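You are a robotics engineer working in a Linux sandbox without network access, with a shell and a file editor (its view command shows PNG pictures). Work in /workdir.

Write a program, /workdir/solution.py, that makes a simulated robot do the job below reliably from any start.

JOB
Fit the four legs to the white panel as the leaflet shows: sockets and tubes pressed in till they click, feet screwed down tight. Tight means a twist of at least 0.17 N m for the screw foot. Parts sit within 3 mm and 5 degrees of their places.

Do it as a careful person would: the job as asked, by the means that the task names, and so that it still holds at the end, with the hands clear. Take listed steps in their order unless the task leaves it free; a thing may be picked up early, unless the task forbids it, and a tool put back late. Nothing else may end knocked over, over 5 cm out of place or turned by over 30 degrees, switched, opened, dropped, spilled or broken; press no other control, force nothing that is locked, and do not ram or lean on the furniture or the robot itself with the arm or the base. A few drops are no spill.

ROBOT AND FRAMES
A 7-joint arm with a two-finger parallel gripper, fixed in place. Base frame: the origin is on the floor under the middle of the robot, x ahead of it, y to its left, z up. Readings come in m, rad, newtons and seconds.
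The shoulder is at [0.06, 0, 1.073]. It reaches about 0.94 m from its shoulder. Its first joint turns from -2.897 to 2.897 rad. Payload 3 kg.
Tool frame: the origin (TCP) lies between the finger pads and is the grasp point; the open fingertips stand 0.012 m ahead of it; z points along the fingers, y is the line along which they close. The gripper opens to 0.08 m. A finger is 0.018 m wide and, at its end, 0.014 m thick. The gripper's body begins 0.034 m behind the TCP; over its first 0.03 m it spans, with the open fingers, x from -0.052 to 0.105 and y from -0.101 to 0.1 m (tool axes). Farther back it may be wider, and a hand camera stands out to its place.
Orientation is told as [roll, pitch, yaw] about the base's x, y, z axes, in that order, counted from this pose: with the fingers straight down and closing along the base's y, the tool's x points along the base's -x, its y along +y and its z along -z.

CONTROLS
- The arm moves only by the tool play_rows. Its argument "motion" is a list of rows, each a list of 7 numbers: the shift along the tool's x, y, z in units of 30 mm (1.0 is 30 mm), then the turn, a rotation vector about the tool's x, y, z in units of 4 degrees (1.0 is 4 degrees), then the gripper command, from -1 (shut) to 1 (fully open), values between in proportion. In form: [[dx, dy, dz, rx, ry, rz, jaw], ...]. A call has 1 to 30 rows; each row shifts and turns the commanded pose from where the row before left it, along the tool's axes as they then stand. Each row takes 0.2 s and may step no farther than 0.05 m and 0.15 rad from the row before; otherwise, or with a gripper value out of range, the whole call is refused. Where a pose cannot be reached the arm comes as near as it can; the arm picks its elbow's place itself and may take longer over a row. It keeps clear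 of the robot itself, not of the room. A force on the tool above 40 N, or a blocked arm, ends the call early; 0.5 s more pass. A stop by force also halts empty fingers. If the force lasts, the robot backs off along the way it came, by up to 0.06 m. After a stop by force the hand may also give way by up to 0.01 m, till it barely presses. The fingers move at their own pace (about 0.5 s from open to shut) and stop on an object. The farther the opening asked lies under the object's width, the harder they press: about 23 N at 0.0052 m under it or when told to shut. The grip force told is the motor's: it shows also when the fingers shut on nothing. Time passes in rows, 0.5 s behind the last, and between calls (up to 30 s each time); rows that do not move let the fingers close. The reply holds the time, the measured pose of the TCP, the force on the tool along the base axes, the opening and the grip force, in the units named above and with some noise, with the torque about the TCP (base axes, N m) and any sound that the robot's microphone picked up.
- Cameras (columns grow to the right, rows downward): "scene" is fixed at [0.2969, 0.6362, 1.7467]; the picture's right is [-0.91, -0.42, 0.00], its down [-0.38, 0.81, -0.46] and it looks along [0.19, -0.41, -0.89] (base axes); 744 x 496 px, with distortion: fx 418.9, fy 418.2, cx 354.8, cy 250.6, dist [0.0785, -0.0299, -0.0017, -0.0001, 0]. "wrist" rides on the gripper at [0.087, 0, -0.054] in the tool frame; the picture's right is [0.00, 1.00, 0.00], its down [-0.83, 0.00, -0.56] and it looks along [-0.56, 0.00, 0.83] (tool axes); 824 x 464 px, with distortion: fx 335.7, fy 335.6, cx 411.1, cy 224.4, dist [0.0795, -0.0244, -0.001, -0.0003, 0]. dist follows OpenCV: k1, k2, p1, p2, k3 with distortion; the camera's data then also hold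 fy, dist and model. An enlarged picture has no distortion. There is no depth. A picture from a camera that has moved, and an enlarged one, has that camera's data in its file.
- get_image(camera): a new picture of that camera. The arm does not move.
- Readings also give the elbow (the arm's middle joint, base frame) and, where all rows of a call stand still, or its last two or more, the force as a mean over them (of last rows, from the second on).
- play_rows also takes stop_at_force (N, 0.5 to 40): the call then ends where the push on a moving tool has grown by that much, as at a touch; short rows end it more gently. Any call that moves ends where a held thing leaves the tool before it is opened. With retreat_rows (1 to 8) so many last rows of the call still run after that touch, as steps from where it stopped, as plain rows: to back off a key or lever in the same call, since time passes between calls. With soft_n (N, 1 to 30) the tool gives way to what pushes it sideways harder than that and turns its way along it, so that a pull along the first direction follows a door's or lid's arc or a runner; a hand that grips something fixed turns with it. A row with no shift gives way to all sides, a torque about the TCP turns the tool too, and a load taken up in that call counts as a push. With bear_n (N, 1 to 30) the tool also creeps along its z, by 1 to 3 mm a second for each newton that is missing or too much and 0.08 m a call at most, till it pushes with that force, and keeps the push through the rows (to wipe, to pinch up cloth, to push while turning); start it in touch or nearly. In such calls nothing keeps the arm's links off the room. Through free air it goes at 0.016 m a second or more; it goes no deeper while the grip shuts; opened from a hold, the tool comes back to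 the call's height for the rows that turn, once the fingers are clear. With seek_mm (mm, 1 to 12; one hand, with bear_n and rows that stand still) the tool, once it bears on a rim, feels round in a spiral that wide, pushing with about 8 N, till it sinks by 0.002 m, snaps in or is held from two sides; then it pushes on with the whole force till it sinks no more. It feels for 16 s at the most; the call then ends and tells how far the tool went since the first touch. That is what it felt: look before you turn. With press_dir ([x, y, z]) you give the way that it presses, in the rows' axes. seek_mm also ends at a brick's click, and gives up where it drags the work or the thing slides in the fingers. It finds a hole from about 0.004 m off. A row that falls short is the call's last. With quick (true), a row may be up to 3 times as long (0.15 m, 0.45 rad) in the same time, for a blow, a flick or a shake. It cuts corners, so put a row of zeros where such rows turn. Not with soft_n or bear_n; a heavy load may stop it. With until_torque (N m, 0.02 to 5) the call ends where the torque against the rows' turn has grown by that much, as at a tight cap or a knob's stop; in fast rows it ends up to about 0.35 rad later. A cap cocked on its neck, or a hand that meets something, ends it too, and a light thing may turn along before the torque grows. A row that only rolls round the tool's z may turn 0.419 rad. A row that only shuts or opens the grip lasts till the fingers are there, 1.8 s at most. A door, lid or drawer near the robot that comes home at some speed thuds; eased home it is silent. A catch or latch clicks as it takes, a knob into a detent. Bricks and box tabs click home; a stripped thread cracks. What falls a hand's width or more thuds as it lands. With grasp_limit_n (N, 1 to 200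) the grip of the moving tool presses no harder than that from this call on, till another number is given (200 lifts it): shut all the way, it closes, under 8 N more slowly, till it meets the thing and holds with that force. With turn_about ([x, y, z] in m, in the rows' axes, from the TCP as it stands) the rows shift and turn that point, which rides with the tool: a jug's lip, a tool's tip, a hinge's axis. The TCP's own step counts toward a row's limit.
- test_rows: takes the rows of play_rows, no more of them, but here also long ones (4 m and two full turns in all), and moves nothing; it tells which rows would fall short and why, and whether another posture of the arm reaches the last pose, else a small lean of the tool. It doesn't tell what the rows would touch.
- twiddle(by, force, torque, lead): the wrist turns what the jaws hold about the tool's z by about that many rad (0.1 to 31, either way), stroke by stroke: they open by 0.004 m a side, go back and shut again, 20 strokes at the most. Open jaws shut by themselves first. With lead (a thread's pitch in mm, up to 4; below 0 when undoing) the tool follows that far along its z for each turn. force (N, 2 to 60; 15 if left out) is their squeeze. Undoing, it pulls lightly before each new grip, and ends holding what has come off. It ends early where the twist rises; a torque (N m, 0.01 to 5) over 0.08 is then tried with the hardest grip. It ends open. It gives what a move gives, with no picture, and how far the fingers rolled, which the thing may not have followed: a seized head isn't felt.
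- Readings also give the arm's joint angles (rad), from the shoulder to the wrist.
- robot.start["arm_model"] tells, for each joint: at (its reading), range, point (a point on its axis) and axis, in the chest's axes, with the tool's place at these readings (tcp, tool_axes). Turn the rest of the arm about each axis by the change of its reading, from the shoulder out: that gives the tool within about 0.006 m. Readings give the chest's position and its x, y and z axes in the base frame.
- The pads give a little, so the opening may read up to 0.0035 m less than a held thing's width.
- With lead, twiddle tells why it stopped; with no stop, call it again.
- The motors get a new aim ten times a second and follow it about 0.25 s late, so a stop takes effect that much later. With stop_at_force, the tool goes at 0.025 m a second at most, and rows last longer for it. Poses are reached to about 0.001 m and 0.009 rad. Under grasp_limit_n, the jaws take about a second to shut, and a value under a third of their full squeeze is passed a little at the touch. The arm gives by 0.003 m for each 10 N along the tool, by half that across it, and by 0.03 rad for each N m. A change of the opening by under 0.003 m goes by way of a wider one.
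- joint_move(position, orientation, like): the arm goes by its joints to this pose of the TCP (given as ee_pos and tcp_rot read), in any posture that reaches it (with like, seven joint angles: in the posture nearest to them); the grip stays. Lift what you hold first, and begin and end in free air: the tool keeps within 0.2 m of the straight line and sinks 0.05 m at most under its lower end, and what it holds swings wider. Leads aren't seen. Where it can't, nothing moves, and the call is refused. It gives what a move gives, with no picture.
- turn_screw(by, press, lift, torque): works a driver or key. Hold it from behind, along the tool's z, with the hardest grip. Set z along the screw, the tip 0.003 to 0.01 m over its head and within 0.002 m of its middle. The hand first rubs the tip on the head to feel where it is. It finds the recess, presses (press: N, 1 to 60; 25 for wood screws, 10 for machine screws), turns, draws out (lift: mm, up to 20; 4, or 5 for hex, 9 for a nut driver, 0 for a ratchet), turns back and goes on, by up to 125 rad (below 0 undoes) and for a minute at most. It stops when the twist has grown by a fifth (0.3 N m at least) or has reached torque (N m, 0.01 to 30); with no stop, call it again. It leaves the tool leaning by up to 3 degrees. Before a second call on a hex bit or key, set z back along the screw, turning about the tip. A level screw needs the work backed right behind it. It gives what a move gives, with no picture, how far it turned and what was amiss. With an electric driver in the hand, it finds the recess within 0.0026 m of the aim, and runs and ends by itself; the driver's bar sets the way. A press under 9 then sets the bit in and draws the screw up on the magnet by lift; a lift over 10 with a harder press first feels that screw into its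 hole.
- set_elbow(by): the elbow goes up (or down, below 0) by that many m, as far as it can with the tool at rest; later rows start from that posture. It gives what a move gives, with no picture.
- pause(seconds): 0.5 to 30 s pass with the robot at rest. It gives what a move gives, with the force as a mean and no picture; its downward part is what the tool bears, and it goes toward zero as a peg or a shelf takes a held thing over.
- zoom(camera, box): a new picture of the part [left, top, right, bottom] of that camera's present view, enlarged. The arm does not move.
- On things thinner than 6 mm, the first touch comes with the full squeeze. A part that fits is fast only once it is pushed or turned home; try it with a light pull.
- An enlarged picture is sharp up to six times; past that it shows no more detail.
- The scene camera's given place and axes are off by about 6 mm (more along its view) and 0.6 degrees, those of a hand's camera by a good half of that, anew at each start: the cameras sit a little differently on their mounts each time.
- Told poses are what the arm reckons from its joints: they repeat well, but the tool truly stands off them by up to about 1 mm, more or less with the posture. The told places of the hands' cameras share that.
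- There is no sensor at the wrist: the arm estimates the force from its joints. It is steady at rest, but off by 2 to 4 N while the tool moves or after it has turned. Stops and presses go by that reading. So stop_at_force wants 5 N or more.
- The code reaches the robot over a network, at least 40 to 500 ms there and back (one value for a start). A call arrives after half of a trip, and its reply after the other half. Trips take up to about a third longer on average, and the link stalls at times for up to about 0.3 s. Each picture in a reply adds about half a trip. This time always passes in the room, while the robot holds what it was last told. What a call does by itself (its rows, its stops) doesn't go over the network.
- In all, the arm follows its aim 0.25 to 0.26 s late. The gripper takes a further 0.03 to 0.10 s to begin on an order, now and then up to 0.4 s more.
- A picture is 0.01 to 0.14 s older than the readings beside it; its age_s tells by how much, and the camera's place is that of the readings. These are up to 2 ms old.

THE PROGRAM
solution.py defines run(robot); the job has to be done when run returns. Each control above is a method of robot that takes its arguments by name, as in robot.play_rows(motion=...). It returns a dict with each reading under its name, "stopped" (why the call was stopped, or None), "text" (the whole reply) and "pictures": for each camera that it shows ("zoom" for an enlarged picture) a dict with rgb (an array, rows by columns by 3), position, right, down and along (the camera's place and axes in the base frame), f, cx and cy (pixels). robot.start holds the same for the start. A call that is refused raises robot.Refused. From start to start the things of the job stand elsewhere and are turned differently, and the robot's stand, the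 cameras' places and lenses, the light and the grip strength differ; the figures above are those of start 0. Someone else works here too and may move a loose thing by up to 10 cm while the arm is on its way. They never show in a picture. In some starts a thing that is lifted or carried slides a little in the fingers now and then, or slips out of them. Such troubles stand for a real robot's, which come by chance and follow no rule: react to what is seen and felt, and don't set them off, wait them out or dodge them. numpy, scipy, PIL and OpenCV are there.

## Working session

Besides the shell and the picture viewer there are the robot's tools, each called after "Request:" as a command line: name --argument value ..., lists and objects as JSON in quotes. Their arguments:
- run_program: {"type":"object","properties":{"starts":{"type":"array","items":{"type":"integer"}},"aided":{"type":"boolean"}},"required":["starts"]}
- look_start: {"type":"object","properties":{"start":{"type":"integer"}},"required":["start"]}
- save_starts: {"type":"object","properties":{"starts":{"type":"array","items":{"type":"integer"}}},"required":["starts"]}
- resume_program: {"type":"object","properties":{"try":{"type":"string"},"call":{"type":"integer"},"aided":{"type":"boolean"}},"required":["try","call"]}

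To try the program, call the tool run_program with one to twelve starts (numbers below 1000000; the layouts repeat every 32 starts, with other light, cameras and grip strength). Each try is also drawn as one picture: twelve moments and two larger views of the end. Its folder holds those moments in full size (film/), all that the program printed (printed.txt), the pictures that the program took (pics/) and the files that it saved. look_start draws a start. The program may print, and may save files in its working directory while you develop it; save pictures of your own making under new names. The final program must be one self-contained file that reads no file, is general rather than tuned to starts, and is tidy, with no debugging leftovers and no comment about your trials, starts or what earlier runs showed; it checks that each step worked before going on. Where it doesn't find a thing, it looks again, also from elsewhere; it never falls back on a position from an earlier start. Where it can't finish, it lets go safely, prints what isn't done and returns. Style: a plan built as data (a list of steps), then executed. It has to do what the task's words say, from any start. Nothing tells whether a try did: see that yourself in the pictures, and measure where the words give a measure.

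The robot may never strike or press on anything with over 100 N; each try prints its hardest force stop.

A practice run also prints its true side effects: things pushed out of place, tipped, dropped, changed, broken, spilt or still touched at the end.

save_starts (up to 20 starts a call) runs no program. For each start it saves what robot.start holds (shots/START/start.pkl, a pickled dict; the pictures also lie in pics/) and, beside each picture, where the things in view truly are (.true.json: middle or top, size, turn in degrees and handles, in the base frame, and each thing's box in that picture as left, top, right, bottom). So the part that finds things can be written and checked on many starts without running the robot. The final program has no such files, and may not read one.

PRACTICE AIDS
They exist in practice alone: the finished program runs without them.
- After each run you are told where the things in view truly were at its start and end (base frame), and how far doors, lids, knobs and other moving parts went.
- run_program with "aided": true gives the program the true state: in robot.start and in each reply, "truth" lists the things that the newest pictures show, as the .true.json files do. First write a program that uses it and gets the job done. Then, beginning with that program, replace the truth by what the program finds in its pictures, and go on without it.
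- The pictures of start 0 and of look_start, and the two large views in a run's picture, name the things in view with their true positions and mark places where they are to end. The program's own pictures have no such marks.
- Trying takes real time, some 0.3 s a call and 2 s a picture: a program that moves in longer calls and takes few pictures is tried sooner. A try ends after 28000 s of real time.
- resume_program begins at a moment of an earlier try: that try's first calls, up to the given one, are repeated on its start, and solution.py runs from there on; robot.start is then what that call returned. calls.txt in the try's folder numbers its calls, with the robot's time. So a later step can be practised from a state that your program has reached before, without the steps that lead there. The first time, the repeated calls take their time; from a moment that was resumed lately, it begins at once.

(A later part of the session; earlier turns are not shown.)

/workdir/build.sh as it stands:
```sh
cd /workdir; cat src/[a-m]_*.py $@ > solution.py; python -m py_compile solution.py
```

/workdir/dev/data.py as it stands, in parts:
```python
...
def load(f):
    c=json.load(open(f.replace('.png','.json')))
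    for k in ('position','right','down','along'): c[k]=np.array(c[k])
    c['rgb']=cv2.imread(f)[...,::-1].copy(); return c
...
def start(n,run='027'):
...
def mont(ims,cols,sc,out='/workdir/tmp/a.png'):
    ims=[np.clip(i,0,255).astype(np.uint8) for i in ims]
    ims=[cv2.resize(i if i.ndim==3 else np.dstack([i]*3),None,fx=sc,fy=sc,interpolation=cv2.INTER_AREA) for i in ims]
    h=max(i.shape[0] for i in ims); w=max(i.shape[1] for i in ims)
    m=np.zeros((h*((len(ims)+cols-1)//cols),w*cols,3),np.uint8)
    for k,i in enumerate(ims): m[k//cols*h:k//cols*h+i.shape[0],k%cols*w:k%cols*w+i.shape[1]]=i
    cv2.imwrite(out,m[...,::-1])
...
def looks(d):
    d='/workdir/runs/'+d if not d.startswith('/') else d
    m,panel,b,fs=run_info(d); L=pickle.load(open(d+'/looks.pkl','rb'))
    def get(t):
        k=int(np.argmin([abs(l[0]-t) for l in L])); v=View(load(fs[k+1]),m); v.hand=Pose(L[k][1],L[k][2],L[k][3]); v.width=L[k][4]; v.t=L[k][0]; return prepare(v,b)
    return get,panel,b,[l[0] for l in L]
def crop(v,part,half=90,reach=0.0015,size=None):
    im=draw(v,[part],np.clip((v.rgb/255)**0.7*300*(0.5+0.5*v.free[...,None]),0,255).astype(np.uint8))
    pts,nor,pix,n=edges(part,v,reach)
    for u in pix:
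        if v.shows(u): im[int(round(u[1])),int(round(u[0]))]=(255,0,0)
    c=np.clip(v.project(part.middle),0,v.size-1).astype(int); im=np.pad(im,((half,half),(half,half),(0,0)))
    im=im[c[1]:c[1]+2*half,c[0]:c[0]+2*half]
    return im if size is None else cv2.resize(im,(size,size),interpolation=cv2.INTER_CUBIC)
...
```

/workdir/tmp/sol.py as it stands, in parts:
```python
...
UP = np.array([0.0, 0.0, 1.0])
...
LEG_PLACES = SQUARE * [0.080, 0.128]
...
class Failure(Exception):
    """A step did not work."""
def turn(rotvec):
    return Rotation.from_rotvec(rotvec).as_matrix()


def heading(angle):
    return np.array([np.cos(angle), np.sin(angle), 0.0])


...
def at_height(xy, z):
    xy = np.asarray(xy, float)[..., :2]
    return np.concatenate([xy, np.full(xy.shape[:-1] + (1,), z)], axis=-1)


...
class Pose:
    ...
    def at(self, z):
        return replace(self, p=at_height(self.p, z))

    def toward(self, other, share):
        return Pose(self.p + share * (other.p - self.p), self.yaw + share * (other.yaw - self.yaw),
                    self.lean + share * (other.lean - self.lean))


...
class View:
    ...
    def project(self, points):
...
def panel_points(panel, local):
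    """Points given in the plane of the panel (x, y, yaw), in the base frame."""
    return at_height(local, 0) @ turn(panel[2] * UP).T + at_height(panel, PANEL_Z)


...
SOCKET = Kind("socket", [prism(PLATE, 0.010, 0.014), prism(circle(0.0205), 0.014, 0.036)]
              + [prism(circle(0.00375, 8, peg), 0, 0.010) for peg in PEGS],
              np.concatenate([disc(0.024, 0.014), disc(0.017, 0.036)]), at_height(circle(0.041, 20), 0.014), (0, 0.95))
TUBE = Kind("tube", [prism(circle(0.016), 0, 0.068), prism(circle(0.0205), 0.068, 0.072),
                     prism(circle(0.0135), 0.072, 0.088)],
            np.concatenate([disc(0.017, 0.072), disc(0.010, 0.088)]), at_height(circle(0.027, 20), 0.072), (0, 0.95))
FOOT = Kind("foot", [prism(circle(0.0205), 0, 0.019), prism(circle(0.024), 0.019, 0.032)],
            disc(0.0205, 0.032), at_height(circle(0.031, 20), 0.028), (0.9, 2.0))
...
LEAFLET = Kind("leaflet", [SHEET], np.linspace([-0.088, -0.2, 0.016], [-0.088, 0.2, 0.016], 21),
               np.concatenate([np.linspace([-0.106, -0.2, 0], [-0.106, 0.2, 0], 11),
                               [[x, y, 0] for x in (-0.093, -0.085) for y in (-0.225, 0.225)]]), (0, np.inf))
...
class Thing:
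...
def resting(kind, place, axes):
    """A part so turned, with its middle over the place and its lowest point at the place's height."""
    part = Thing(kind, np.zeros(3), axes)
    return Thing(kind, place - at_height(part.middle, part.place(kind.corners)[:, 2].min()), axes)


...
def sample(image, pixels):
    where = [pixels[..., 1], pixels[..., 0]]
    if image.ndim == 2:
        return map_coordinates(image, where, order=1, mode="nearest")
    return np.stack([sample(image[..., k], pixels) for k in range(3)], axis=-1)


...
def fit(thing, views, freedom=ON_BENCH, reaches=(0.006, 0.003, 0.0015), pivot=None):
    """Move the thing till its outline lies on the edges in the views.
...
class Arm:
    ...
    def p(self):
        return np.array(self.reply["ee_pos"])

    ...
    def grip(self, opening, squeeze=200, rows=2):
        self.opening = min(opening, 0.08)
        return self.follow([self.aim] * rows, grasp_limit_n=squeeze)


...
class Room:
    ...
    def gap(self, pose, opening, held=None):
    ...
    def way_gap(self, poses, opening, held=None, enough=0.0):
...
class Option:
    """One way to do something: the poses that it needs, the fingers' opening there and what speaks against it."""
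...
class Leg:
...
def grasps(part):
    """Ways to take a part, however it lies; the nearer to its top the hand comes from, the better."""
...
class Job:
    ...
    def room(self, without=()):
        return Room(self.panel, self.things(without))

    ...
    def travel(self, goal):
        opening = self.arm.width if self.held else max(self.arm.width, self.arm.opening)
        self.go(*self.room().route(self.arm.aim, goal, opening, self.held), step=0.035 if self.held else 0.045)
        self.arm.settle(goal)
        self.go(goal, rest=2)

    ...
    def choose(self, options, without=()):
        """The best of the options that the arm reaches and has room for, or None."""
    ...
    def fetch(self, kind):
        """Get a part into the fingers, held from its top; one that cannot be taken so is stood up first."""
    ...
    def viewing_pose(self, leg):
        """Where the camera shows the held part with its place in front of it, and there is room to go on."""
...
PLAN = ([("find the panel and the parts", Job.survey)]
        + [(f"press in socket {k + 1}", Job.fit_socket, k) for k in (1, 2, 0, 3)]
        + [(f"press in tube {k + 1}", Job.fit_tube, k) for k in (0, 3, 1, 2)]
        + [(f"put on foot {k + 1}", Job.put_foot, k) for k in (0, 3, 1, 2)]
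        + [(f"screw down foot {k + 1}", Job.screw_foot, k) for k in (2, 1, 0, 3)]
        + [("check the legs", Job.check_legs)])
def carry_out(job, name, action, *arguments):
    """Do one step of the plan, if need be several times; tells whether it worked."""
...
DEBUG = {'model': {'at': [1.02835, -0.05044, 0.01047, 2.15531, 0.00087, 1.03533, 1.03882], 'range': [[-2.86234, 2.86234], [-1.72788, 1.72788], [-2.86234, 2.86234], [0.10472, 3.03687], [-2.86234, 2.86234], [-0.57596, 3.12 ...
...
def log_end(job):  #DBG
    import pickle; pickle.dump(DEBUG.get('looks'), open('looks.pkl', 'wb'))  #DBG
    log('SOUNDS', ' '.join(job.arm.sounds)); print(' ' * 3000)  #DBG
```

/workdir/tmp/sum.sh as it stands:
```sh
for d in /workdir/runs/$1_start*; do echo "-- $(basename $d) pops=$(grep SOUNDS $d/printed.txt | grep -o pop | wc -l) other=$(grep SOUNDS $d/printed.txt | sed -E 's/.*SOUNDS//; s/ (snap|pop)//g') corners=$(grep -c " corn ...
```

```bash
cd /workdir && cat > src/x_drop.py <<'EOF'


def run(robot):
    job = Job(robot); DEBUG['job'] = job
    rng = np.random.default_rng(int(abs(robot.start['ee_pos'][0]) * 1e4))
    insert, done = job.insert, set()

    def nasty(kind, leg, *a):
        if (kind, leg) not in done and rng.random() < 0.45:
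            job.fetch(kind)
            goal = job.viewing_pose(leg)
            mid = job.arm.aim.toward(goal, rng.uniform(0.1, 1)).at(goal.p[2] + rng.uniform(0.02, 0.05))
            mid.lean = -rng.uniform(0.3, 0.5) * heading(mid.yaw) if kind is TUBE else -rng.uniform(0.5, 0.9) * heading(mid.yaw)
            for f in (1, -0.7, 0.5, -0.4):
                m = replace(mid, lean=mid.lean * f)
                if job.choose([Option(0, [m], 0.08)]) and job.room().gap(m, 0.08, job.held) > 0.005:
                    job.travel(m); done.add((kind, leg))
                    job.held = None; job.arm.grip(0.08, rows=8); job.arm.grip(0, rows=3)
                    raise Failure('DROPPED ' + kind.name)
        done.add((kind, leg))
        insert(kind, leg, *a)
    job.insert = nasty
    bad = set()
    for step in PLAN[:13]:
        if step[-1] not in bad and not carry_out(job, *step):
            print('GAVE UP', step[0]); bad.add(step[-1]); carry_out(job, "let go", Job.give_up)
            break
    log_end(job)
EOF
bash build.sh src/x_drop.py
```

```text
(no output)
```

Request:
run_program --starts '[32,34,35,36,38,39,45,55]' --aided true

```text
start 32: the program ran to its end; ended at 1240 s after 619 calls; force stops 0; side effects: none; picture: runs/079_start32/film.png
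truly, at the start (base frame, m): leg socket middle [0.394, 0.358, 0.758], turned -14.0 degrees; leg tube middle [0.556, -0.484, 0.784], turned 91.0 degrees; screw foot middle [0.357, -0.147, 0.756], turned 36.0 degrees; leg socket middle [0.456, 0.568, 0.758], turned 165.0 degrees; leg tube middle [0.404, -0.231, 0.784], turned -44.0 degrees; screw foot middle [0.457, -0.373, 0.756], turned -13.0 degrees; leg socket middle [0.632, 0.318, 0.758], turned -81.0 degrees; leg tube middle [0.589, -0.265, 0.784], turned -87.0 degrees; screw foot middle [0.644, -0.431, 0.756], turned -23.0 degrees; leg socket middle [0.564, 0.43, 0.758], turned -77.0 degrees; leg tube middle [0.738, -0.271, 0.784], turned -23.0 degrees; screw foot middle [0.494, -0.235, 0.756], turned -125.0 degrees
truly, at the end (base frame, m): leg socket middle [0.466, -0.078, 0.766], turned -90.0 degrees; leg tube middle [0.556, -0.484, 0.784], turned 91.0 degrees; screw foot middle [0.357, -0.147, 0.756], turned 36.0 degrees; leg socket middle [0.626, -0.078, 0.766], turned 180.0 degrees; leg tube middle [0.404, -0.231, 0.784], turned -44.0 degrees; screw foot middle [0.457, -0.373, 0.756], turned -13.0 degrees; leg socket middle [0.535, 0.29, 0.765], turned 69.0 degrees; leg tube middle [0.589, -0.265, 0.784], turned -87.0 degrees; screw foot middle [0.644, -0.431, 0.756], turned -23.0 degrees; leg socket middle [0.499, 0.232, 0.772], turned -149.0 degrees; leg tube middle [0.738, -0.271, 0.784], turned -23.0 degrees; screw foot middle [0.494, -0.235, 0.756], turned -125.0 degrees; bottom panel middle [0.546, 0.05, 0.749], turned -90.0 degrees; leaflet middle [0.873, 0.099, 0.873], turned -89.0 degrees

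start 34: the program ran to its end; ended at 1120 s after 662 calls; force stops 0; side effects: none; picture: runs/079_start34/film.png
truly, at the start (base frame, m): leg socket middle [0.441, 0.519, 0.758], turned -76.0 degrees; leg tube middle [0.614, -0.198, 0.784], turned -176.0 degrees; screw foot middle [0.489, -0.107, 0.756], turned -18.0 degrees; leg socket middle [0.737, 0.409, 0.758], turned 172.0 degrees; leg tube middle [0.702, -0.11, 0.784], turned 11.0 degrees; screw foot middle [0.409, -0.016, 0.756], turned -142.0 degrees; leg socket middle [0.628, 0.449, 0.758], turned -173.0 degrees; leg tube middle [0.43, -0.217, 0.784], turned -61.0 degrees; screw foot middle [0.605, -0.346, 0.756], turned 93.0 degrees; leg socket middle [0.599, 0.533, 0.758], turned 177.0 degrees; leg tube middle [0.728, -0.246, 0.784], turned 168.0 degrees; screw foot middle [0.51, -0.245, 0.756], turned 66.0 degrees; bottom panel middle [0.596, 0.15, 0.749], turned -90.0 degrees
truly, at the end (base frame, m): leg socket middle [0.425, 0.383, 0.765], turned -60.0 degrees; leg tube middle [0.614, -0.198, 0.784], turned -176.0 degrees; screw foot middle [0.489, -0.107, 0.756], turned -18.0 degrees; leg socket middle [0.676, 0.278, 0.766], turned 0.0 degrees; leg tube middle [0.702, -0.11, 0.784], turned 11.0 degrees; screw foot middle [0.409, -0.016, 0.756], turned -142.0 degrees; leg socket middle [0.516, 0.022, 0.766], turned 180.0 degrees; leg tube middle [0.43, -0.217, 0.784], turned -61.0 degrees; screw foot middle [0.605, -0.346, 0.756], turned 93.0 degrees; leg socket middle [0.676, 0.022, 0.766], turned 180.0 degrees; leg tube middle [0.728, -0.246, 0.784], turned 168.0 degrees; screw foot middle [0.51, -0.245, 0.756], turned 66.0 degrees; bottom panel middle [0.596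, 0.15, 0.749], turned -90.0 degrees

start 35: the program ran to its end; ended at 1579 s after 903 calls; force stops 0; side effects: none; picture: runs/079_start35/film.png
truly, at the start (base frame, m): leg socket middle [0.504, 0.302, 0.758], turned -93.0 degrees; leg tube middle [0.856, -0.165, 0.784], turned 177.0 degrees; screw foot middle [0.513, -0.318, 0.756], turned 22.0 degrees; leg socket middle [0.533, 0.472, 0.758], turned -53.0 degrees; leg tube middle [0.825, -0.255, 0.784], turned 158.0 degrees; screw foot middle [0.647, -0.391, 0.756], turned -82.0 degrees; leg socket middle [0.76, 0.264, 0.758], turned 152.0 degrees; leg tube middle [0.561, -0.401, 0.784], turned -92.0 degrees; screw foot middle [0.609, -0.28, 0.756], turned -163.0 degrees; leg socket middle [0.653, 0.312, 0.758], turned -146.0 degrees; leg tube middle [0.569, -0.489, 0.784], turned 25.0 degrees; screw foot middle [0.76, -0.367, 0.756], turned -163.0 degrees
truly, at the end (base frame, m): leg socket middle [0.726, 0.128, 0.766], turned 180.0 degrees; leg tube middle [0.726, 0.128, 0.807], turned 102.0 degrees; screw foot middle [0.513, -0.318, 0.756], turned 22.0 degrees; leg socket middle [0.566, 0.128, 0.766], turned 0.0 degrees; leg tube middle [0.848, -0.222, 0.759], turned 115.0 degrees; screw foot middle [0.652, -0.391, 0.756], turned -78.0 degrees; leg socket middle [0.566, -0.128, 0.766], turned 90.0 degrees; leg tube middle [0.566, 0.128, 0.807], turned 36.0 degrees; screw foot middle [0.609, -0.279, 0.756], turned -163.0 degrees; leg socket middle [0.726, -0.128, 0.766], turned 0.0 degrees; leg tube middle [0.726, -0.128, 0.807], turned -45.0 degrees; screw foot middle [0.76, -0.367, 0.756], turned -163.0 degrees; bottom panel middle [0.646, 0.0, 0.749], turned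 -90.0 degrees

start 36: the program ran to its end; ended at 2180 s after 1237 calls; force stops 0; side effects: plinth tube3 on the floor; picture: runs/079_start36/film.png
truly, at the start (base frame, m): leg socket middle [0.407, 0.268, 0.758], turned 172.0 degrees; leg tube middle [0.766, -0.272, 0.784], turned -159.0 degrees; screw foot middle [0.415, -0.028, 0.756], turned -55.0 degrees; leg socket middle [0.671, 0.383, 0.758], turned -178.0 degrees; leg tube middle [0.497, -0.473, 0.784], turned -99.0 degrees; screw foot middle [0.662, -0.457, 0.756], turned 58.0 degrees; leg socket middle [0.524, 0.389, 0.758], turned -51.0 degrees; leg tube middle [0.661, -0.182, 0.784], turned 13.0 degrees; screw foot middle [0.773, -0.037, 0.756], turned -174.0 degrees; leg socket middle [0.676, 0.308, 0.758], turned -92.0 degrees; leg tube middle [0.415, -0.342, 0.784], turned -101.0 degrees; screw foot middle [0.689, -0.356, 0.756], turned -56.0 degrees; bottom panel middle [0.596, 0.05, 0.749], turned -90.0 degrees
truly, at the end (base frame, m): leg socket middle [0.676, 0.178, 0.766], turned 90.0 degrees; leg tube middle [0.675, -0.078, 0.807], turned -31.0 degrees; screw foot middle [0.415, -0.028, 0.756], turned -55.0 degrees; leg socket middle [0.515, -0.078, 0.766], turned 90.0 degrees; leg tube middle [0.516, 0.178, 0.807], turned -99.0 degrees; screw foot middle [0.662, -0.457, 0.756], turned 58.0 degrees; leg socket middle [0.675, -0.078, 0.766], turned -180.0 degrees; leg tube middle [0.676, 0.178, 0.807], turned -40.0 degrees; screw foot middle [0.773, -0.037, 0.756], turned -174.0 degrees; leg socket middle [0.516, 0.178, 0.766], turned 180.0 degrees; screw foot middle [0.689, -0.356, 0.756], turned -56.0 degrees; bottom panel middle [0.595, 0.05, 0.749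], turned -90.0 degrees; leaflet middle [0.918, 0.058, 0.873], turned -88.0 degrees

start 38: the program ran to its end; ended at 926 s after 555 calls; force stops 0; side effects: none; picture: runs/079_start38/film.png
truly, at the start (base frame, m): leg socket middle [0.561, 0.016, 0.758], turned 90.0 degrees; leg tube middle [0.121, -0.495, 0.784], turned 38.0 degrees; screw foot middle [0.192, -0.741, 0.756], turned -86.0 degrees; leg socket middle [0.732, 0.081, 0.758], turned -63.0 degrees; leg tube middle [0.319, -0.547, 0.784], turned 105.0 degrees; screw foot middle [0.142, -0.615, 0.756], turned 99.0 degrees; leg socket middle [0.733, -0.222, 0.758], turned 19.0 degrees; leg tube middle [0.276, -0.698, 0.784], turned -49.0 degrees; screw foot middle [0.225, -0.412, 0.756], turned 71.0 degrees; leg socket middle [0.679, -0.084, 0.758], turned -15.0 degrees; leg tube middle [0.279, -0.597, 0.784], turned 45.0 degrees; screw foot middle [0.129, -0.391, 0.756], turned -37.0 degrees
truly, at the end (base frame, m): leg socket middle [0.455, -0.133, 0.766], turned 45.0 degrees; leg tube middle [0.455, -0.133, 0.807], turned 38.0 degrees; screw foot middle [0.192, -0.741, 0.756], turned -86.0 degrees; leg socket middle [0.274, -0.314, 0.766], turned -135.0 degrees; leg tube middle [0.387, -0.427, 0.807], turned -127.0 degrees; screw foot middle [0.142, -0.615, 0.756], turned 99.0 degrees; leg socket middle [0.568, -0.246, 0.766], turned 135.0 degrees; leg tube middle [0.568, -0.246, 0.807], turned -86.0 degrees; screw foot middle [0.225, -0.412, 0.756], turned 71.0 degrees; leg socket middle [0.387, -0.427, 0.766], turned -135.0 degrees; screw foot middle [0.129, -0.391, 0.756], turned -37.0 degrees; bottom panel middle [0.421, -0.28, 0.749], turned -135.0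 degrees; leaflet middle [0.672, -0.534, 0.873], turned -137.0 degrees

start 39: the program ran to its end; ended at 698 s after 411 calls; force stops 0; side effects: none; picture: runs/079_start39/film.png
truly, at the start (base frame, m): leg socket middle [0.645, 0.476, 0.758], turned 77.0 degrees; leg tube middle [0.789, -0.09, 0.784], turned 30.0 degrees; screw foot middle [0.419, -0.214, 0.756], turned 107.0 degrees; leg socket middle [0.398, 0.434, 0.758], turned -153.0 degrees; leg tube middle [0.792, -0.232, 0.784], turned 159.0 degrees; screw foot middle [0.589, -0.086, 0.756], turned 50.0 degrees; leg socket middle [0.362, 0.249, 0.758], turned 119.0 degrees; leg tube middle [0.575, -0.203, 0.784], turned 105.0 degrees; screw foot middle [0.496, -0.113, 0.756], turned 131.0 degrees; leg socket middle [0.483, 0.494, 0.758], turned -172.0 degrees; leg tube middle [0.672, -0.185, 0.784], turned -125.0 degrees; screw foot middle [0.536, -0.359, 0.756], turned 65.0 degrees; bottom panel middle [0.546, 0.15, 0.749], turned -90.0 degrees
truly, at the end (base frame, m): leg socket middle [0.465, 0.022, 0.766], turned 0.0 degrees; leg tube middle [0.789, -0.09, 0.784], turned 30.0 degrees; screw foot middle [0.419, -0.214, 0.756], turned 107.0 degrees; leg socket middle [0.625, 0.022, 0.766], turned 0.0 degrees; leg tube middle [0.792, -0.232, 0.784], turned 159.0 degrees; screw foot middle [0.589, -0.086, 0.756], turned 50.0 degrees; leg socket middle [0.626, 0.278, 0.766], turned -90.0 degrees; leg tube middle [0.575, -0.203, 0.784], turned 105.0 degrees; screw foot middle [0.496, -0.113, 0.756], turned 131.0 degrees; leg socket middle [0.613, 0.362, 0.765], turned 29.0 degrees; leg tube middle [0.672, -0.185, 0.784], turned -125.0 degrees; screw foot middle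 [0.536, -0.359, 0.756], turned 65.0 degrees; bottom panel middle [0.546, 0.15, 0.749], turned -90.0 degrees; leaflet middle [0.889, 0.221, 0.873], turned -80.0 degrees

start 45: the program ran to its end; ended at 701 s after 421 calls; force stops 0; side effects: none; picture: runs/079_start45/film.png
truly, at the start (base frame, m): leg socket middle [0.474, 0.334, 0.758], turned -25.0 degrees; leg tube middle [0.412, -0.012, 0.784], turned 59.0 degrees; screw foot middle [0.42, -0.202, 0.756], turned 2.0 degrees; leg socket middle [0.677, 0.401, 0.758], turned 19.0 degrees; leg tube middle [0.695, -0.306, 0.784], turned -92.0 degrees; screw foot middle [0.508, -0.228, 0.756], turned 152.0 degrees; leg socket middle [0.613, 0.295, 0.758], turned -100.0 degrees; leg tube middle [0.702, -0.218, 0.784], turned -155.0 degrees; screw foot middle [0.882, -0.185, 0.756], turned -175.0 degrees; leg socket middle [0.56, 0.51, 0.758], turned 149.0 degrees; leg tube middle [0.587, -0.245, 0.784], turned -142.0 degrees; screw foot middle [0.554, -0.345, 0.756], turned 100.0 degrees; bottom panel middle [0.596, 0.05, 0.749], turned -90.0 degrees
truly, at the end (base frame, m): leg socket middle [0.676, 0.178, 0.766], turned -180.0 degrees; leg tube middle [0.412, -0.012, 0.784], turned 59.0 degrees; screw foot middle [0.42, -0.202, 0.756], turned 2.0 degrees; leg socket middle [0.516, -0.078, 0.766], turned 0.0 degrees; leg tube middle [0.695, -0.306, 0.784], turned -92.0 degrees; screw foot middle [0.508, -0.228, 0.756], turned 152.0 degrees; leg socket middle [0.675, 0.239, 0.772], turned 42.0 degrees; leg tube middle [0.702, -0.218, 0.784], turned -155.0 degrees; screw foot middle [0.882, -0.185, 0.756], turned -175.0 degrees; leg socket middle [0.676, -0.078, 0.766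], turned 180.0 degrees; leg tube middle [0.587, -0.245, 0.784], turned -142.0 degrees; screw foot middle [0.554, -0.345, 0.756], turned 100.0 degrees; bottom panel middle [0.596, 0.05, 0.749], turned -90.0 degrees; leaflet middle [0.92, 0.12, 0.873], turned -83.0 degrees

start 55: the program ran to its end; ended at 832 s after 536 calls; force stops 0; side effects: none; picture: runs/079_start55/film.png
truly, at the start (base frame, m): leg socket middle [0.523, 0.441, 0.758], turned 165.0 degrees; leg tube middle [0.571, -0.295, 0.784], turned -13.0 degrees; screw foot middle [0.536, -0.381, 0.756], turned 111.0 degrees; leg socket middle [0.642, 0.615, 0.758], turned -152.0 degrees; leg tube middle [0.727, -0.292, 0.784], turned -118.0 degrees; screw foot middle [0.735, -0.114, 0.756], turned -5.0 degrees; leg socket middle [0.64, 0.409, 0.758], turned -105.0 degrees; leg tube middle [0.868, -0.112, 0.784], turned -80.0 degrees; screw foot middle [0.554, -0.164, 0.756], turned 94.0 degrees; leg socket middle [0.504, 0.604, 0.758], turned 134.0 degrees; leg tube middle [0.454, -0.112, 0.784], turned 22.0 degrees; screw foot middle [0.538, -0.082, 0.756], turned -115.0 degrees
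truly, at the end (base frame, m): leg socket middle [0.516, 0.022, 0.766], turned 90.0 degrees; leg tube middle [0.676, 0.278, 0.807], turned -51.0 degrees; screw foot middle [0.536, -0.381, 0.756], turned 111.0 degrees; leg socket middle [0.516, 0.278, 0.766], turned 90.0 degrees; leg tube middle [0.691, -0.102, 0.759], turned 174.0 degrees; screw foot middle [0.736, -0.114, 0.756], turned -4.0 degrees; leg socket middle [0.676, 0.278, 0.766], turned 0.0 degrees; leg tube middle [0.676, 0.022, 0.807], turned 48.0 degrees; screw foot middle [0.554, -0.164, 0.756], turned 94.0 degrees; leg socket middle [0.676, 0.022, 0.766], turned -90.0 degrees; leg tube middle [0.516, 0.278, 0.807], turned -8.0 degrees; screw foot middle [0.538, -0.082, 0.756], turned -115.0 degrees; bottom panel middle [0.596, 0.15, 0.749], turned -90.0 degrees
```

```bash
cd /workdir; bash tmp/sum.sh 079; grep -H "GAVE UP" runs/079*/printed.txt
```

```text
-- 079_start32 pops=0 other= corners=0 setdown=1 inspect=35 slid=0
      1 press in socket 3: the socket slipped out of the fingers
      1 press in socket 3: DROPPED socket
      1 press in socket 1: the socket slipped out of the fingers
      5 press in socket 1: no socket was found within reach
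-- 079_start34 pops=0 other= corners=0 setdown=0 inspect=36 slid=0
      1 press in socket 2: DROPPED socket
      1 press in socket 3: DROPPED socket
      6 press in socket 4: no socket was found within reach
-- 079_start35 pops=0 other= thud thud corners=0 setdown=6 inspect=32 slid=0
      1 press in socket 2: DROPPED socket
      1 press in socket 3: DROPPED socket
      1 press in socket 1: DROPPED socket
      1 press in tube 1: DROPPED tube
      1 press in tube 4: DROPPED tube
      1 press in tube 3: the parts are no longer where they were
      1 press in tube 3: no tube was found within reach
      4 press in tube 3: the parts are no longer where they were
-- 079_start36 pops=0 other= thud thud corners=0 setdown=2 inspect=71 slid=0
      1 press in socket 2: the parts are no longer where they were
      1 press in socket 1: DROPPED socket
      1 press in socket 4: DROPPED socket
      1 press in tube 1: DROPPED tube
      6 press in tube 3: no tube was found within reach
-- 079_start38 pops=0 other= thud thud corners=0 setdown=0 inspect=20 slid=0
      1 press in socket 2: DROPPED socket
      1 press in socket 2: the socket slipped out of the fingers
      1 press in socket 4: the parts are no longer where they were
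      1 press in tube 2: DROPPED tube
      6 press in tube 3: no tube was found within reach
-- 079_start39 pops=0 other= corners=0 setdown=0 inspect=12 slid=0
      1 press in socket 2: the socket slipped out of the fingers
      1 press in socket 1: the socket slipped out of the fingers
      1 press in socket 1: DROPPED socket
      6 press in socket 4: no socket was found within reach
-- 079_start45 pops=0 other= corners=0 setdown=0 inspect=21 slid=0
      1 press in socket 1: DROPPED socket
      6 press in socket 4: no socket was found within reach
-- 079_start55 pops=0 other= corners=0 setdown=1 inspect=10 slid=0
      1 press in socket 2: DROPPED socket
      1 press in socket 3: the parts are no longer where they were
      1 press in socket 3: DROPPED socket
      1 press in tube 4: DROPPED tube
      6 press in tube 3: no tube was found within reach
runs/079_start32/printed.txt:GAVE UP press in socket 1
runs/079_start34/printed.txt:GAVE UP press in socket 4
runs/079_start35/printed.txt:GAVE UP press in tube 3
runs/079_start36/printed.txt:GAVE UP press in tube 3
runs/079_start38/printed.txt:GAVE UP press in tube 3
runs/079_start39/printed.txt:GAVE UP press in socket 4
runs/079_start45/printed.txt:GAVE UP press in socket 4
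runs/079_start55/printed.txt:GAVE UP press in tube 3
```

```bash
cd /workdir && for s in 32 34 39 45; do echo "-- $s"; grep -E "inspect|pick|set down|DROP|slipped" runs/079_start$s/printed.txt | awk '/inspect/ {if ($NF>0.33) print; next} {print}' | cut -c1-150 | head -22; grep TRUTH runs/079_start$s/printed.txt | tail -1 | grep -oE "\('cket[^)]*\)" | grep -v ", 0)"; done
```

```text
-- 32
41.9 pick socket [0.457 0.567 0.74 ] tilt 0 yaw 1.3 lean [0. 0. 0.] cost 0.02711 stretch 0.612
81.7 pick socket [0.633 0.318 0.74 ] tilt 0 yaw 0.1534 lean [0. 0. 0.] cost 0.02824 stretch 0.5749
press in socket 3: the socket slipped out of the fingers
156.2   inspect [0.543 0.33 0.74 ] 3 socket [0.539 0.329 0.765] 106.6 0.7087
184.0   inspect [ 0.359 -0.146 0.74 ] 3 foot [ 0.357 -0.147 0.756] 0 0.6532
184.0 pick socket [0.565 0.43 0.74 ] tilt 1.49e-08 yaw 1.811 lean [0. 0. 0.] cost 0.08844 stretch 0.5831
press in socket 3: DROPPED socket
271.8   inspect [0.543 0.332 0.74 ] 3 socket [0.539 0.329 0.765] 106.6 0.684
320.6   inspect [ 0.359 -0.147 0.74 ] 3 foot [ 0.357 -0.147 0.756] 0 0.5951
406.1 pick socket [0.395 0.358 0.74 ] tilt 0 yaw 1.329 lean [-0.024 -0.097 0. ] cost 0.2408 stretch 0.4295
443.0 pick socket [0.524 0.337 0.77 ] tilt 1.86 yaw -0.5141 lean [-0.662 0.374 0. ] cost 3.137 stretch 0.598
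458.6 set down [0.53 0.351 0.776] yaw 2.99 lean 0.52 slant 1.101 cost 0.2984
press in socket 1: the socket slipped out of the fingers
517.8   inspect [0.502 0.229 0.748] 3 socket [0.5 0.226 0.772] 14.87 0.3841
541.8   inspect [0.539 0.29 0.74 ] 3 socket [0.536 0.29 0.765] 106.6 0.608
674.0   inspect [0.539 0.292 0.74 ] 3 socket [0.536 0.29 0.765] 106.6 0.65
698.3   inspect [ 0.359 -0.146 0.74 ] 3 foot [ 0.357 -0.147 0.756] 0 0.6627
815.4   inspect [0.539 0.29 0.74 ] 3 socket [0.536 0.29 0.765] 106.6 0.6146
839.6   inspect [0.5 0.228 0.749] 3 socket [0.5 0.226 0.772] 15.48 0.3875
863.4   inspect [ 0.359 -0.147 0.74 ] 3 foot [ 0.357 -0.147 0.756] 8.538e-07 0.6787
1007.3   inspect [0.54 0.292 0.74 ] 3 socket [0.536 0.29 0.765] 106.6 0.6167
1143.0   inspect [0.539 0.291 0.74 ] 3 socket [0.536 0.29 0.765] 106.6 0.6067
('cket', 0.535, 0.29, 0.765, 107)
('cket', 0.499, 0.232, 0.772, 50)
-- 34
56.7   inspect [ 0.408 -0.016 0.74 ] 3 foot [ 0.409 -0.016 0.756] 0 0.4728
78.3 pick socket [0.441 0.519 0.74 ] tilt 0 yaw 0.2476 lean [0. 0. 0.] cost 0.0552 stretch 0.5645
press in socket 2: DROPPED socket
153.1   inspect [0.423 0.385 0.74 ] 3 socket [0.425 0.383 0.765] 106.6 0.6177
172.8   inspect [ 0.408 -0.017 0.74 ] 3 foot [ 0.409 -0.016 0.756] 0 0.4603
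261.5 pick socket [0.599 0.533 0.74 ] tilt 0 yaw 1.528 lean [0. 0. 0.] cost 0.05985 stretch 0.6767
294.0 pick socket [0.627 0.448 0.74 ] tilt 0 yaw 0.1193 lean [0. 0. 0.] cost 0.04395 stretch 0.6425
press in socket 3: DROPPED socket
382.5   inspect [0.555 0.143 0.758] 3 socket [0.556 0.144 0.776] 8.538e-07 0.6963
403.1   inspect [0.424 0.386 0.74 ] 3 socket [0.424 0.383 0.765] 106.6 0.6091
423.6   inspect [ 0.406 -0.015 0.74 ] 3 foot [ 0.409 -0.016 0.756] 0 0.4938
506.4 pick socket [0.556 0.144 0.758] tilt 1.49e-08 yaw 0.04742 lean [0. 0. 0.] cost 0.1023 stretch 0.4354
533.2 pick socket [0.737 0.41 0.74 ] tilt 0 yaw -0.1447 lean [ 0.099 -0.014 0. ] cost 0.2996 stretch 0.6959
614.4   inspect [0.424 0.386 0.74 ] 3 socket [0.425 0.383 0.765] 106.6 0.6616
635.1   inspect [ 0.393 -0.016 0.74 ] 3 foot [ 0.409 -0.016 0.756] 8.538e-07 0.4587
725.7   inspect [ 0.491 -0.11 0.74 ] 3 foot [ 0.489 -0.106 0.756] 0 0.6067
749.3   inspect [0.423 0.385 0.74 ] 3 socket [0.425 0.383 0.765] 106.6 0.6687
769.5   inspect [ 0.405 -0.017 0.74 ] 3 foot [ 0.409 -0.016 0.756] 0 0.5353
820.0   inspect [0.423 0.386 0.74 ] 3 socket [0.424 0.383 0.765] 106.6 0.6284
840.2   inspect [ 0.392 -0.016 0.74 ] 3 foot [ 0.409 -0.016 0.756] 8.538e-07 0.4274
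931.4   inspect [0.425 0.384 0.74 ] 3 socket [0.425 0.383 0.765] 106.6 0.6074
951.8   inspect [ 0.401 -0.015 0.74 ] 3 foot [ 0.409 -0.016 0.756] 0 0.475
('cket', 0.425, 0.383, 0.765, 107)
-- 39
34.9 pick socket [0.398 0.434 0.74 ] tilt 1.49e-08 yaw 0.475 lean [0. 0. 0.] cost 0.03846 stretch 0.4721
press in socket 2: the socket slipped out of the fingers
105.8   inspect [0.564 0.154 0.758] 3 socket [0.568 0.153 0.776] 0 0.6284
128.5   inspect [ 0.42 -0.217 0.74 ] 3 foot [ 0.419 -0.214 0.756] 0 0.7967
128.5 pick socket [0.568 0.153 0.758] tilt 0 yaw -0.2839 lean [0. 0. 0.] cost 0.05512 stretch 0.4496
160.0 pick socket [0.645 0.476 0.74 ] tilt 0 yaw 1.349 lean [0. 0. 0.] cost 0.05336 stretch 0.6732
189.9 pick socket [0.483 0.493 0.74 ] tilt 0 yaw 0.1354 lean [0. 0. 0.] cost 0.0581 stretch 0.5705
press in socket 1: the socket slipped out of the fingers
257.4   inspect [0.515 0.382 0.74 ] 3 socket [0.515 0.382 0.758] 0 0.6453
257.4 pick socket [0.515 0.382 0.74 ] tilt 0 yaw 1.437 lean [0. 0. 0.] cost 0.05903 stretch 0.5156
press in socket 1: DROPPED socket
331.8   inspect [0.614 0.362 0.74 ] 3 socket [0.613 0.362 0.765] 106.6 0.8026
352.8   inspect [ 0.497 -0.115 0.74 ] 3 foot [ 0.495 -0.113 0.756] 0 0.7398
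352.8 pick socket [0.363 0.249 0.74 ] tilt 1.49e-08 yaw 0.245 lean [-0.194 -0.049 0. ] cost 0.514 stretch 0.3531
437.0   inspect [0.615 0.363 0.74 ] 3 socket [0.613 0.362 0.765] 106.6 0.8079
459.3   inspect [ 0.42 -0.217 0.74 ] 3 foot [ 0.419 -0.214 0.756] 0 0.8
509.6   inspect [0.614 0.363 0.74 ] 3 socket [0.613 0.362 0.765] 106.6 0.8206
561.0   inspect [0.614 0.36 0.74 ] 3 socket [0.613 0.362 0.765] 106.6 0.7888
611.7   inspect [0.616 0.363 0.74 ] 3 socket [0.613 0.362 0.765] 106.6 0.8073
635.8   inspect [ 0.42 -0.217 0.74 ] 3 foot [ 0.419 -0.214 0.756] 0 0.7837
686.9   inspect [0.614 0.363 0.74 ] 3 socket [0.613 0.362 0.765] 106.6 0.7907
('cket', 0.613, 0.362, 0.765, 107)
-- 45
31.9 pick socket [0.559 0.511 0.74 ] tilt 0 yaw 1.036 lean [0. 0. 0.] cost 0.0191 stretch 0.6335
65.9 pick socket [0.675 0.401 0.74 ] tilt 0 yaw 0.3231 lean [0. 0. 0.] cost 0.02033 stretch 0.6537
94.0 pick socket [0.612 0.295 0.74 ] tilt 0 yaw 1.381 lean [0. 0. 0.] cost 0.07114 stretch 0.5469
press in socket 1: DROPPED socket
215.3 pick socket [0.473 0.334 0.74 ] tilt 0 yaw 1.144 lean [0. 0. 0.] cost 0.1442 stretch 0.4538
310.8   inspect [0.675 0.233 0.747] 3 socket [0.677 0.235 0.766] 53.86 0.3373
580.6   inspect [ 0.419 -0.204 0.74 ] 3 foot [ 0.419 -0.202 0.756] 8.538e-07 0.6122
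660.9   inspect [0.676 0.233 0.746] 3 socket [0.676 0.235 0.766] 53.86 0.3386
('cket', 0.675, 0.239, 0.772, 49)
```

```bash
cd /workdir && for s in 35 36 38 55; do echo "-- $s"; sed -n '/DROPPED tube/,$p' runs/079_start$s/printed.txt | grep -E "inspect|pick|set down|^press|touched|seen|missing"  | awk '/inspect/ {if ($NF>0.33) print; next} {print}' | cut -c1-150 | head -$([ $s = 35 ] && echo 60 || echo 14); grep TRUTH runs/079_start$s/printed.txt | tail -1 | grep -oE "\('tube[^)]*\)" | grep -v ", 0)"; done
```

```text
-- 35
press in tube 1: DROPPED tube
741.9   inspect [ 0.652 -0.39 0.74 ] 3 foot [ 0.653 -0.391 0.756] 0 0.5536
763.1   inspect [ 0.61 -0.285 0.74 ] 3 foot [ 0.609 -0.279 0.756] 0 0.4979
784.9   inspect [ 0.541 -0.441 0.74 ] 3 tube [ 0.541 -0.441 0.759] 85.94 0.6431
806.0   inspect [ 0.589 -0.364 0.74 ] 3 tube [ 0.591 -0.364 0.759] 85.94 0.661
890.7 pick tube [ 0.856 -0.164 0.74 ] tilt 0 yaw -0.2618 lean [ 0.193 -0.052 0. ] cost 0.4046 stretch 0.6881
899.2   seen [-0.44 0.296 0. ] 0.7658
902.3   seen [ 0.182 -0.155 0. ] 0.6903
936.3 pick tube [ 0.825 -0.255 0.74 ] tilt 0 yaw -0.2618 lean [ 0.193 -0.052 0. ] cost 0.4047 stretch 0.6818
941.8   seen [ 0.113 -0.144 0. ] 0.8165
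944.9   seen [-0.392 0.414 0. ] 0.7564
press in tube 4: DROPPED tube
1006.8   inspect [ 0.609 -0.279 0.74 ] 3 foot [ 0.609 -0.279 0.756] 0 0.4526
1014.0   inspect [ 0.85 -0.222 0.74 ] 1 tube [ 0.848 -0.221 0.759] 88.02 0.8544
1032.8   inspect [ 0.61 -0.283 0.74 ] 3 foot [ 0.61 -0.279 0.756] 8.538e-07 0.5193
1055.4   inspect [ 0.54 -0.442 0.74 ] 3 tube [ 0.542 -0.441 0.759] 85.94 0.6215
1076.0   inspect [ 0.587 -0.376 0.74 ] 3 tube [ 0.591 -0.364 0.759] 85.94 0.6784
1076.0 pick tube [ 0.571 -0.408 0.756] tilt 1.5 yaw -2.291 lean [0.594 0.677 0. ] cost 1.972 stretch 0.6252
1082.3   seen [-0.496 -0.439 0. ] 0.7338
1085.4   seen [-0.017 -0.094 0. ] 0.6648
1090.4 set down [0.516 0.301 0.828] yaw 2.153 lean 0.598 slant 0.598 cost 1.8
1109.5   touched True [0.346 0.195 0.343]
1132.4   inspect [0.517 0.301 0.74 ] 3 tube [0.517 0.301 0.784] 8.538e-07 0.604
1132.4 pick tube [0.517 0.301 0.74 ] tilt 1.49e-08 yaw 0.6677 lean [0. 0. 0.] cost 0.00683 stretch 0.4609
1139.7   seen [-0.52 -0.262 0. ] 0.7473
1142.8   seen [ 0.03 -0.02 0. ] 0.6861
1175.7 pick tube [ 0.595 -0.32 0.756] tilt 1.5 yaw -1.66 lean [0.072 0.797 0. ] cost 3.13 stretch 0.6923
1183.8   seen [-0.466 -0.984 0. ] 0.8792
1186.9   seen [0.191 0.205 0. ] 0.8155
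1191.9 set down [0.516 0.301 0.829] yaw 2.153 lean 0.701 slant 0.701 cost 1.643
1211.9   touched True [ 0.522 -0.521 0.408]
1235.2   inspect [0.517 0.3 0.74 ] 3 tube [0.518 0.301 0.784] 0 0.4915
1284.7   inspect [0.518 0.3 0.74 ] 3 tube [0.517 0.3 0.784] 0 0.6011
1292.3   inspect [ 0.85 -0.223 0.74 ] 1 tube [ 0.848 -0.221 0.759] 85.94 0.8148
1292.3 pick tube [0.517 0.3 0.74 ] tilt 0 yaw 0.6859 lean [0. 0. 0.] cost 0.008394 stretch 0.461
1299.6   seen [-0.095 -0.2 0. ] 0.75
1302.7   seen [0.026 0.246 0. ] 0.7754
1336.0 pick tube [ 0.807 -0.204 0.756] tilt 1.5 yaw 2.745 lean [ 0.277 -0.116 0. ] cost 5.287 stretch 0.6561
1341.5 missing tube [ 0.807 -0.204 0.756]
1341.5   seen [-0.016 0.044 0. ] 0.7919
press in tube 3: the parts are no longer where they were
1379.8   inspect [ 0.854 -0.225 0.74 ] 1 tube [ 0.848 -0.222 0.758] 87.46 0.7981
press in tube 3: no tube was found within reach
1414.4   inspect [ 0.851 -0.222 0.74 ] 1 tube [ 0.848 -0.222 0.759] 85.94 0.8302
1414.4 pick tube [ 0.808 -0.205 0.756] tilt 1.5 yaw 2.744 lean [ 0.277 -0.116 0. ] cost 5.287 stretch 0.6563
1424.6 missing tube [ 0.808 -0.205 0.756]
1424.6   seen [-0.18 0.544 0. ] 0.7674
press in tube 3: the parts are no longer where they were
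1461.4   inspect [ 0.851 -0.223 0.74 ] 1 tube [ 0.848 -0.222 0.759] 85.94 0.729
1461.4 pick tube [ 0.808 -0.205 0.756] tilt 1.5 yaw 2.743 lean [ 0.276 -0.116 0. ] cost 5.286 stretch 0.6566
1471.5 missing tube [ 0.808 -0.205 0.756]
1471.5   seen [-0.695 0.415 0. ] 0.8198
press in tube 3: the parts are no longer where they were
1510.2   inspect [ 0.855 -0.225 0.74 ] 1 tube [ 0.848 -0.222 0.759] 85.94 0.7222
1510.2 pick tube [ 0.808 -0.205 0.756] tilt 1.5 yaw 2.742 lean [ 0.276 -0.117 0. ] cost 5.286 stretch 0.6566
1519.9 missing tube [ 0.808 -0.205 0.756]
1519.9   seen [-0.663 0.442 0. ] 0.7093
press in tube 3: the parts are no longer where they were
1556.9   inspect [ 0.851 -0.222 0.74 ] 1 tube [ 0.848 -0.222 0.759] 85.94 0.7477
1556.9 pick tube [ 0.808 -0.205 0.756] tilt 1.5 yaw 2.744 lean [ 0.277 -0.116 0. ] cost 5.286 stretch 0.6563
('tube', 0.848, -0.222, 0.759, 86)
-- 36
press in tube 1: DROPPED tube
1140.8   inspect [ 0.415 -0.026 0.74 ] 3 foot [ 0.414 -0.027 0.756] 0 0.4332
1248.4 pick tube [ 0.66 -0.181 0.74 ] tilt 0 yaw -0.2618 lean [0. 0. 0.] cost 0.002501 stretch 0.5405
1257.0   seen [-0.018 0.225 0. ] 0.6837
1260.1   seen [0.401 0.01 0. ] 0.5436
1293.0 pick tube [ 0.496 -0.472 0.74 ] tilt 0 yaw -0.7854 lean [0. 0. 0.] cost 0.003098 stretch 0.5561
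1299.4   seen [0.307 0.524 0. ] 0.7653
1302.6   seen [-0.218 0.392 0. ] 0.5608
1337.9 pick tube [ 0.765 -0.27 0.74 ] tilt 0 yaw -0.2618 lean [0. 0. 0.] cost 0.00835 stretch 0.6684
1343.4   seen [0.112 0.02 0. ] 0.7526
1346.5   seen [-0.3 0.359 0. ] 0.585
press in tube 3: no tube was found within reach
1432.5   inspect [ 0.415 -0.027 0.74 ] 3 foot [ 0.414 -0.027 0.756] 0 0.4362
1441.2   inspect [0.659 0.709 0.74 ] 1 foot [0.678 0.71 0.764] 84.8 0.3333
-- 38
press in tube 2: DROPPED tube
497.3   inspect [0.97 0.092 0.74 ] 1 tube [0.976 0.095 0.759] 85.94 0.3699
546.7 pick tube [ 0.319 -0.546 0.74 ] tilt 0 yaw -1.047 lean [0. 0. 0.] cost 0.006471 stretch 0.5182
554.2   seen [-0.054 0.37 0. ] 0.6634
557.2   seen [-0.049 0.122 0. ] 0.7434
press in tube 3: no tube was found within reach
636.6   inspect [0.982 0.07 0.74 ] 1 tube [0.994 0.074 0.761] 99.02 0.3582
press in tube 3: no tube was found within reach
press in tube 3: no tube was found within reach
press in tube 3: no tube was found within reach
819.7   inspect [ 0.145 -0.912 0.74 ] 1 tube [ 0.126 -0.911 0.759] 85.94 0.3333
press in tube 3: no tube was found within reach
press in tube 3: no tube was found within reach
-- 55
press in tube 4: DROPPED tube
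508.9   inspect [ 0.694 -0.104 0.74 ] 3 tube [ 0.692 -0.102 0.759] 85.94 0.8507
508.9 pick tube [ 0.455 -0.112 0.74 ] tilt 0 yaw -0.2618 lean [-0.097 0.026 0. ] cost 0.2011 stretch 0.3448
516.2   seen [-0.903 -0.561 0. ] 0.7586
519.2   seen [-0.152 0.254 0. ] 0.823
550.2 pick tube [ 0.868 -0.112 0.74 ] tilt 0 yaw -0.2618 lean [ 0.193 -0.052 0. ] cost 0.4099 stretch 0.6915
557.1   seen [-0.058 -0.264 0. ] 0.7913
560.1   seen [-0.181 -0.093 0. ] 0.7914
press in tube 3: no tube was found within reach
637.5   inspect [ 0.693 -0.102 0.74 ] 3 tube [ 0.692 -0.101 0.759] 85.94 0.8153
press in tube 3: no tube was found within reach
683.0   inspect [ 0.693 -0.102 0.74 ] 3 tube [ 0.692 -0.102 0.759] 85.94 0.8397
press in tube 3: no tube was found within reach
730.1   inspect [ 0.693 -0.104 0.74 ] 3 tube [ 0.692 -0.102 0.759] 85.94 0.8056
('tube', 0.691, -0.102, 0.759, 86)
```

```bash
cd /workdir && cat > tmp/t14.py <<'EOF'
exec(open('/workdir/dev/data.py').read())
class Fake: start=pickle.load(open(f'/workdir/shots/7/start.pkl','rb'))
j=Job(Fake); j.panel=np.array([0.546,0.15,0]); j.legs=[Leg(p) for p in panel_points(j.panel,LEG_PLACES)]; j.leaflet=Thing(LEAFLET,np.array([0.889,0.221,0.74]))
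for yaw in range(0,360,45):
    part=resting(SOCKET,np.array([0.613,0.40,0.74]),turn(np.radians(yaw)*UP)@turn([0,1.86,0]))
    O=list(grasps(part)); room=j.room()
    G=[room.way_gap(o.way,o.opening,enough=0.003) for o in O]
    o=j.choose(O)
    print(yaw,len(O),sum(g>0.003 for g in G),o and (round(o.cost,2),o.way[0].lean@heading(o.way[0].yaw)))
EOF
python tmp/t14.py; python - <<'EOF'
import glob,re
for f in sorted(glob.glob('/workdir/runs/07[69]_start*/printed.txt')):
    L=open(f).read().split('\n'); t0=None; out=[]
    for i,l in enumerate(L):
        if ' width ' in l: t0=float(l.split()[0])
        if 'slipped' in l: out.append(round(float(L[i+1].split()[0])-t0,1))
    print(f[14:25],out)
EOF
```

```text
0 44 10 (np.float64(4.25), np.float64(-0.4600000000000002))
45 44 23 (np.float64(3.75), np.float64(-0.36000000000000015))
90 22 13 (np.float64(3.5), np.float64(-0.5600000000000002))
135 44 29 (np.float64(2.97), np.float64(-0.8600000000000001))
180 44 13 (np.float64(3.6), np.float64(-0.8600000000000001))
225 44 21 (np.float64(3.92), np.float64(0.05999999999999999))
270 22 12 (np.float64(3.67), np.float64(0.05999999999999999))
315 44 27 (np.float64(3.72), np.float64(-0.6600000000000001))
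076_start37 []
076_start39 []
076_start41 [4.0, 1.4]
076_start43 [5.1, 1.6, 5.1, 2.6]
076_start44 []
076_start45 []
076_start48 [5.1, 3.8]
076_start51 [5.7, 2.0]
076_start52 [5.3]
076_start55 []
076_start59 []
076_start63 [3.8, 1.9, 1.5]
079_start32 [4.4, 5.1]
079_start34 []
079_start35 []
079_start36 []
079_start38 [5.3]
079_start39 [5.5, 5.1]
079_start45 []
079_start55 []
```

```bash
cd /workdir && cat > tmp/t10.py <<'EOF'
exec(open('/workdir/dev/data.py').read())
ims=[]
get,panel,b,ts=looks('079_start34')
V=[get(t) for t in [t for t in ts if t<56.8][-3:]]
part,s=fit(Thing(FOOT,np.array([0.409,-0.016,0.74])),V); print(s); ims+=[crop(v,part,70,size=350) for v in V]
get,panel,b,ts=looks('079_start35')
V=[get(t) for t in [t for t in ts if t<1235.3][-3:]]
part,s=fit(Thing(TUBE,np.array([0.518,0.301,0.74])),V); print(s); ims+=[crop(v,part,100,size=350) for v in V[:1]]
get,panel,b,ts=looks('079_start45')
V=[get(t) for t in [t for t in ts if t<310.9][-3:]]
part=Thing(SOCKET,np.array([0.675,0.239,0.754])); ims+=[crop(v,part,100,size=350) for v in V]
get,panel,b,ts=looks('079_start32')
V=[get(t) for t in [t for t in ts if t<517.9][-3:]]
part=Thing(SOCKET,np.array([0.499,0.232,0.754])); ims+=[crop(v,part,100,size=350) for v in V[:1]]
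mont(ims,4,1)
tops=[]
for s in (34,38,45):
    get,panel,b,ts=looks(f'079_start{s}'); v=get(ts[3])
    g=np.stack(np.meshgrid(np.arange(-0.18,0.18,0.001),np.arange(-0.23,0.23,0.001)),-1)
    tops.append(sample(v.rgb,v.project(at_height(panel_points(panel,g),0.752)))*1.2)
mont(tops,3,1.3,'/workdir/tmp/b.png')
EOF
python tmp/t10.py
```

```text
0.4476987447698745
0.4985754985754986
```

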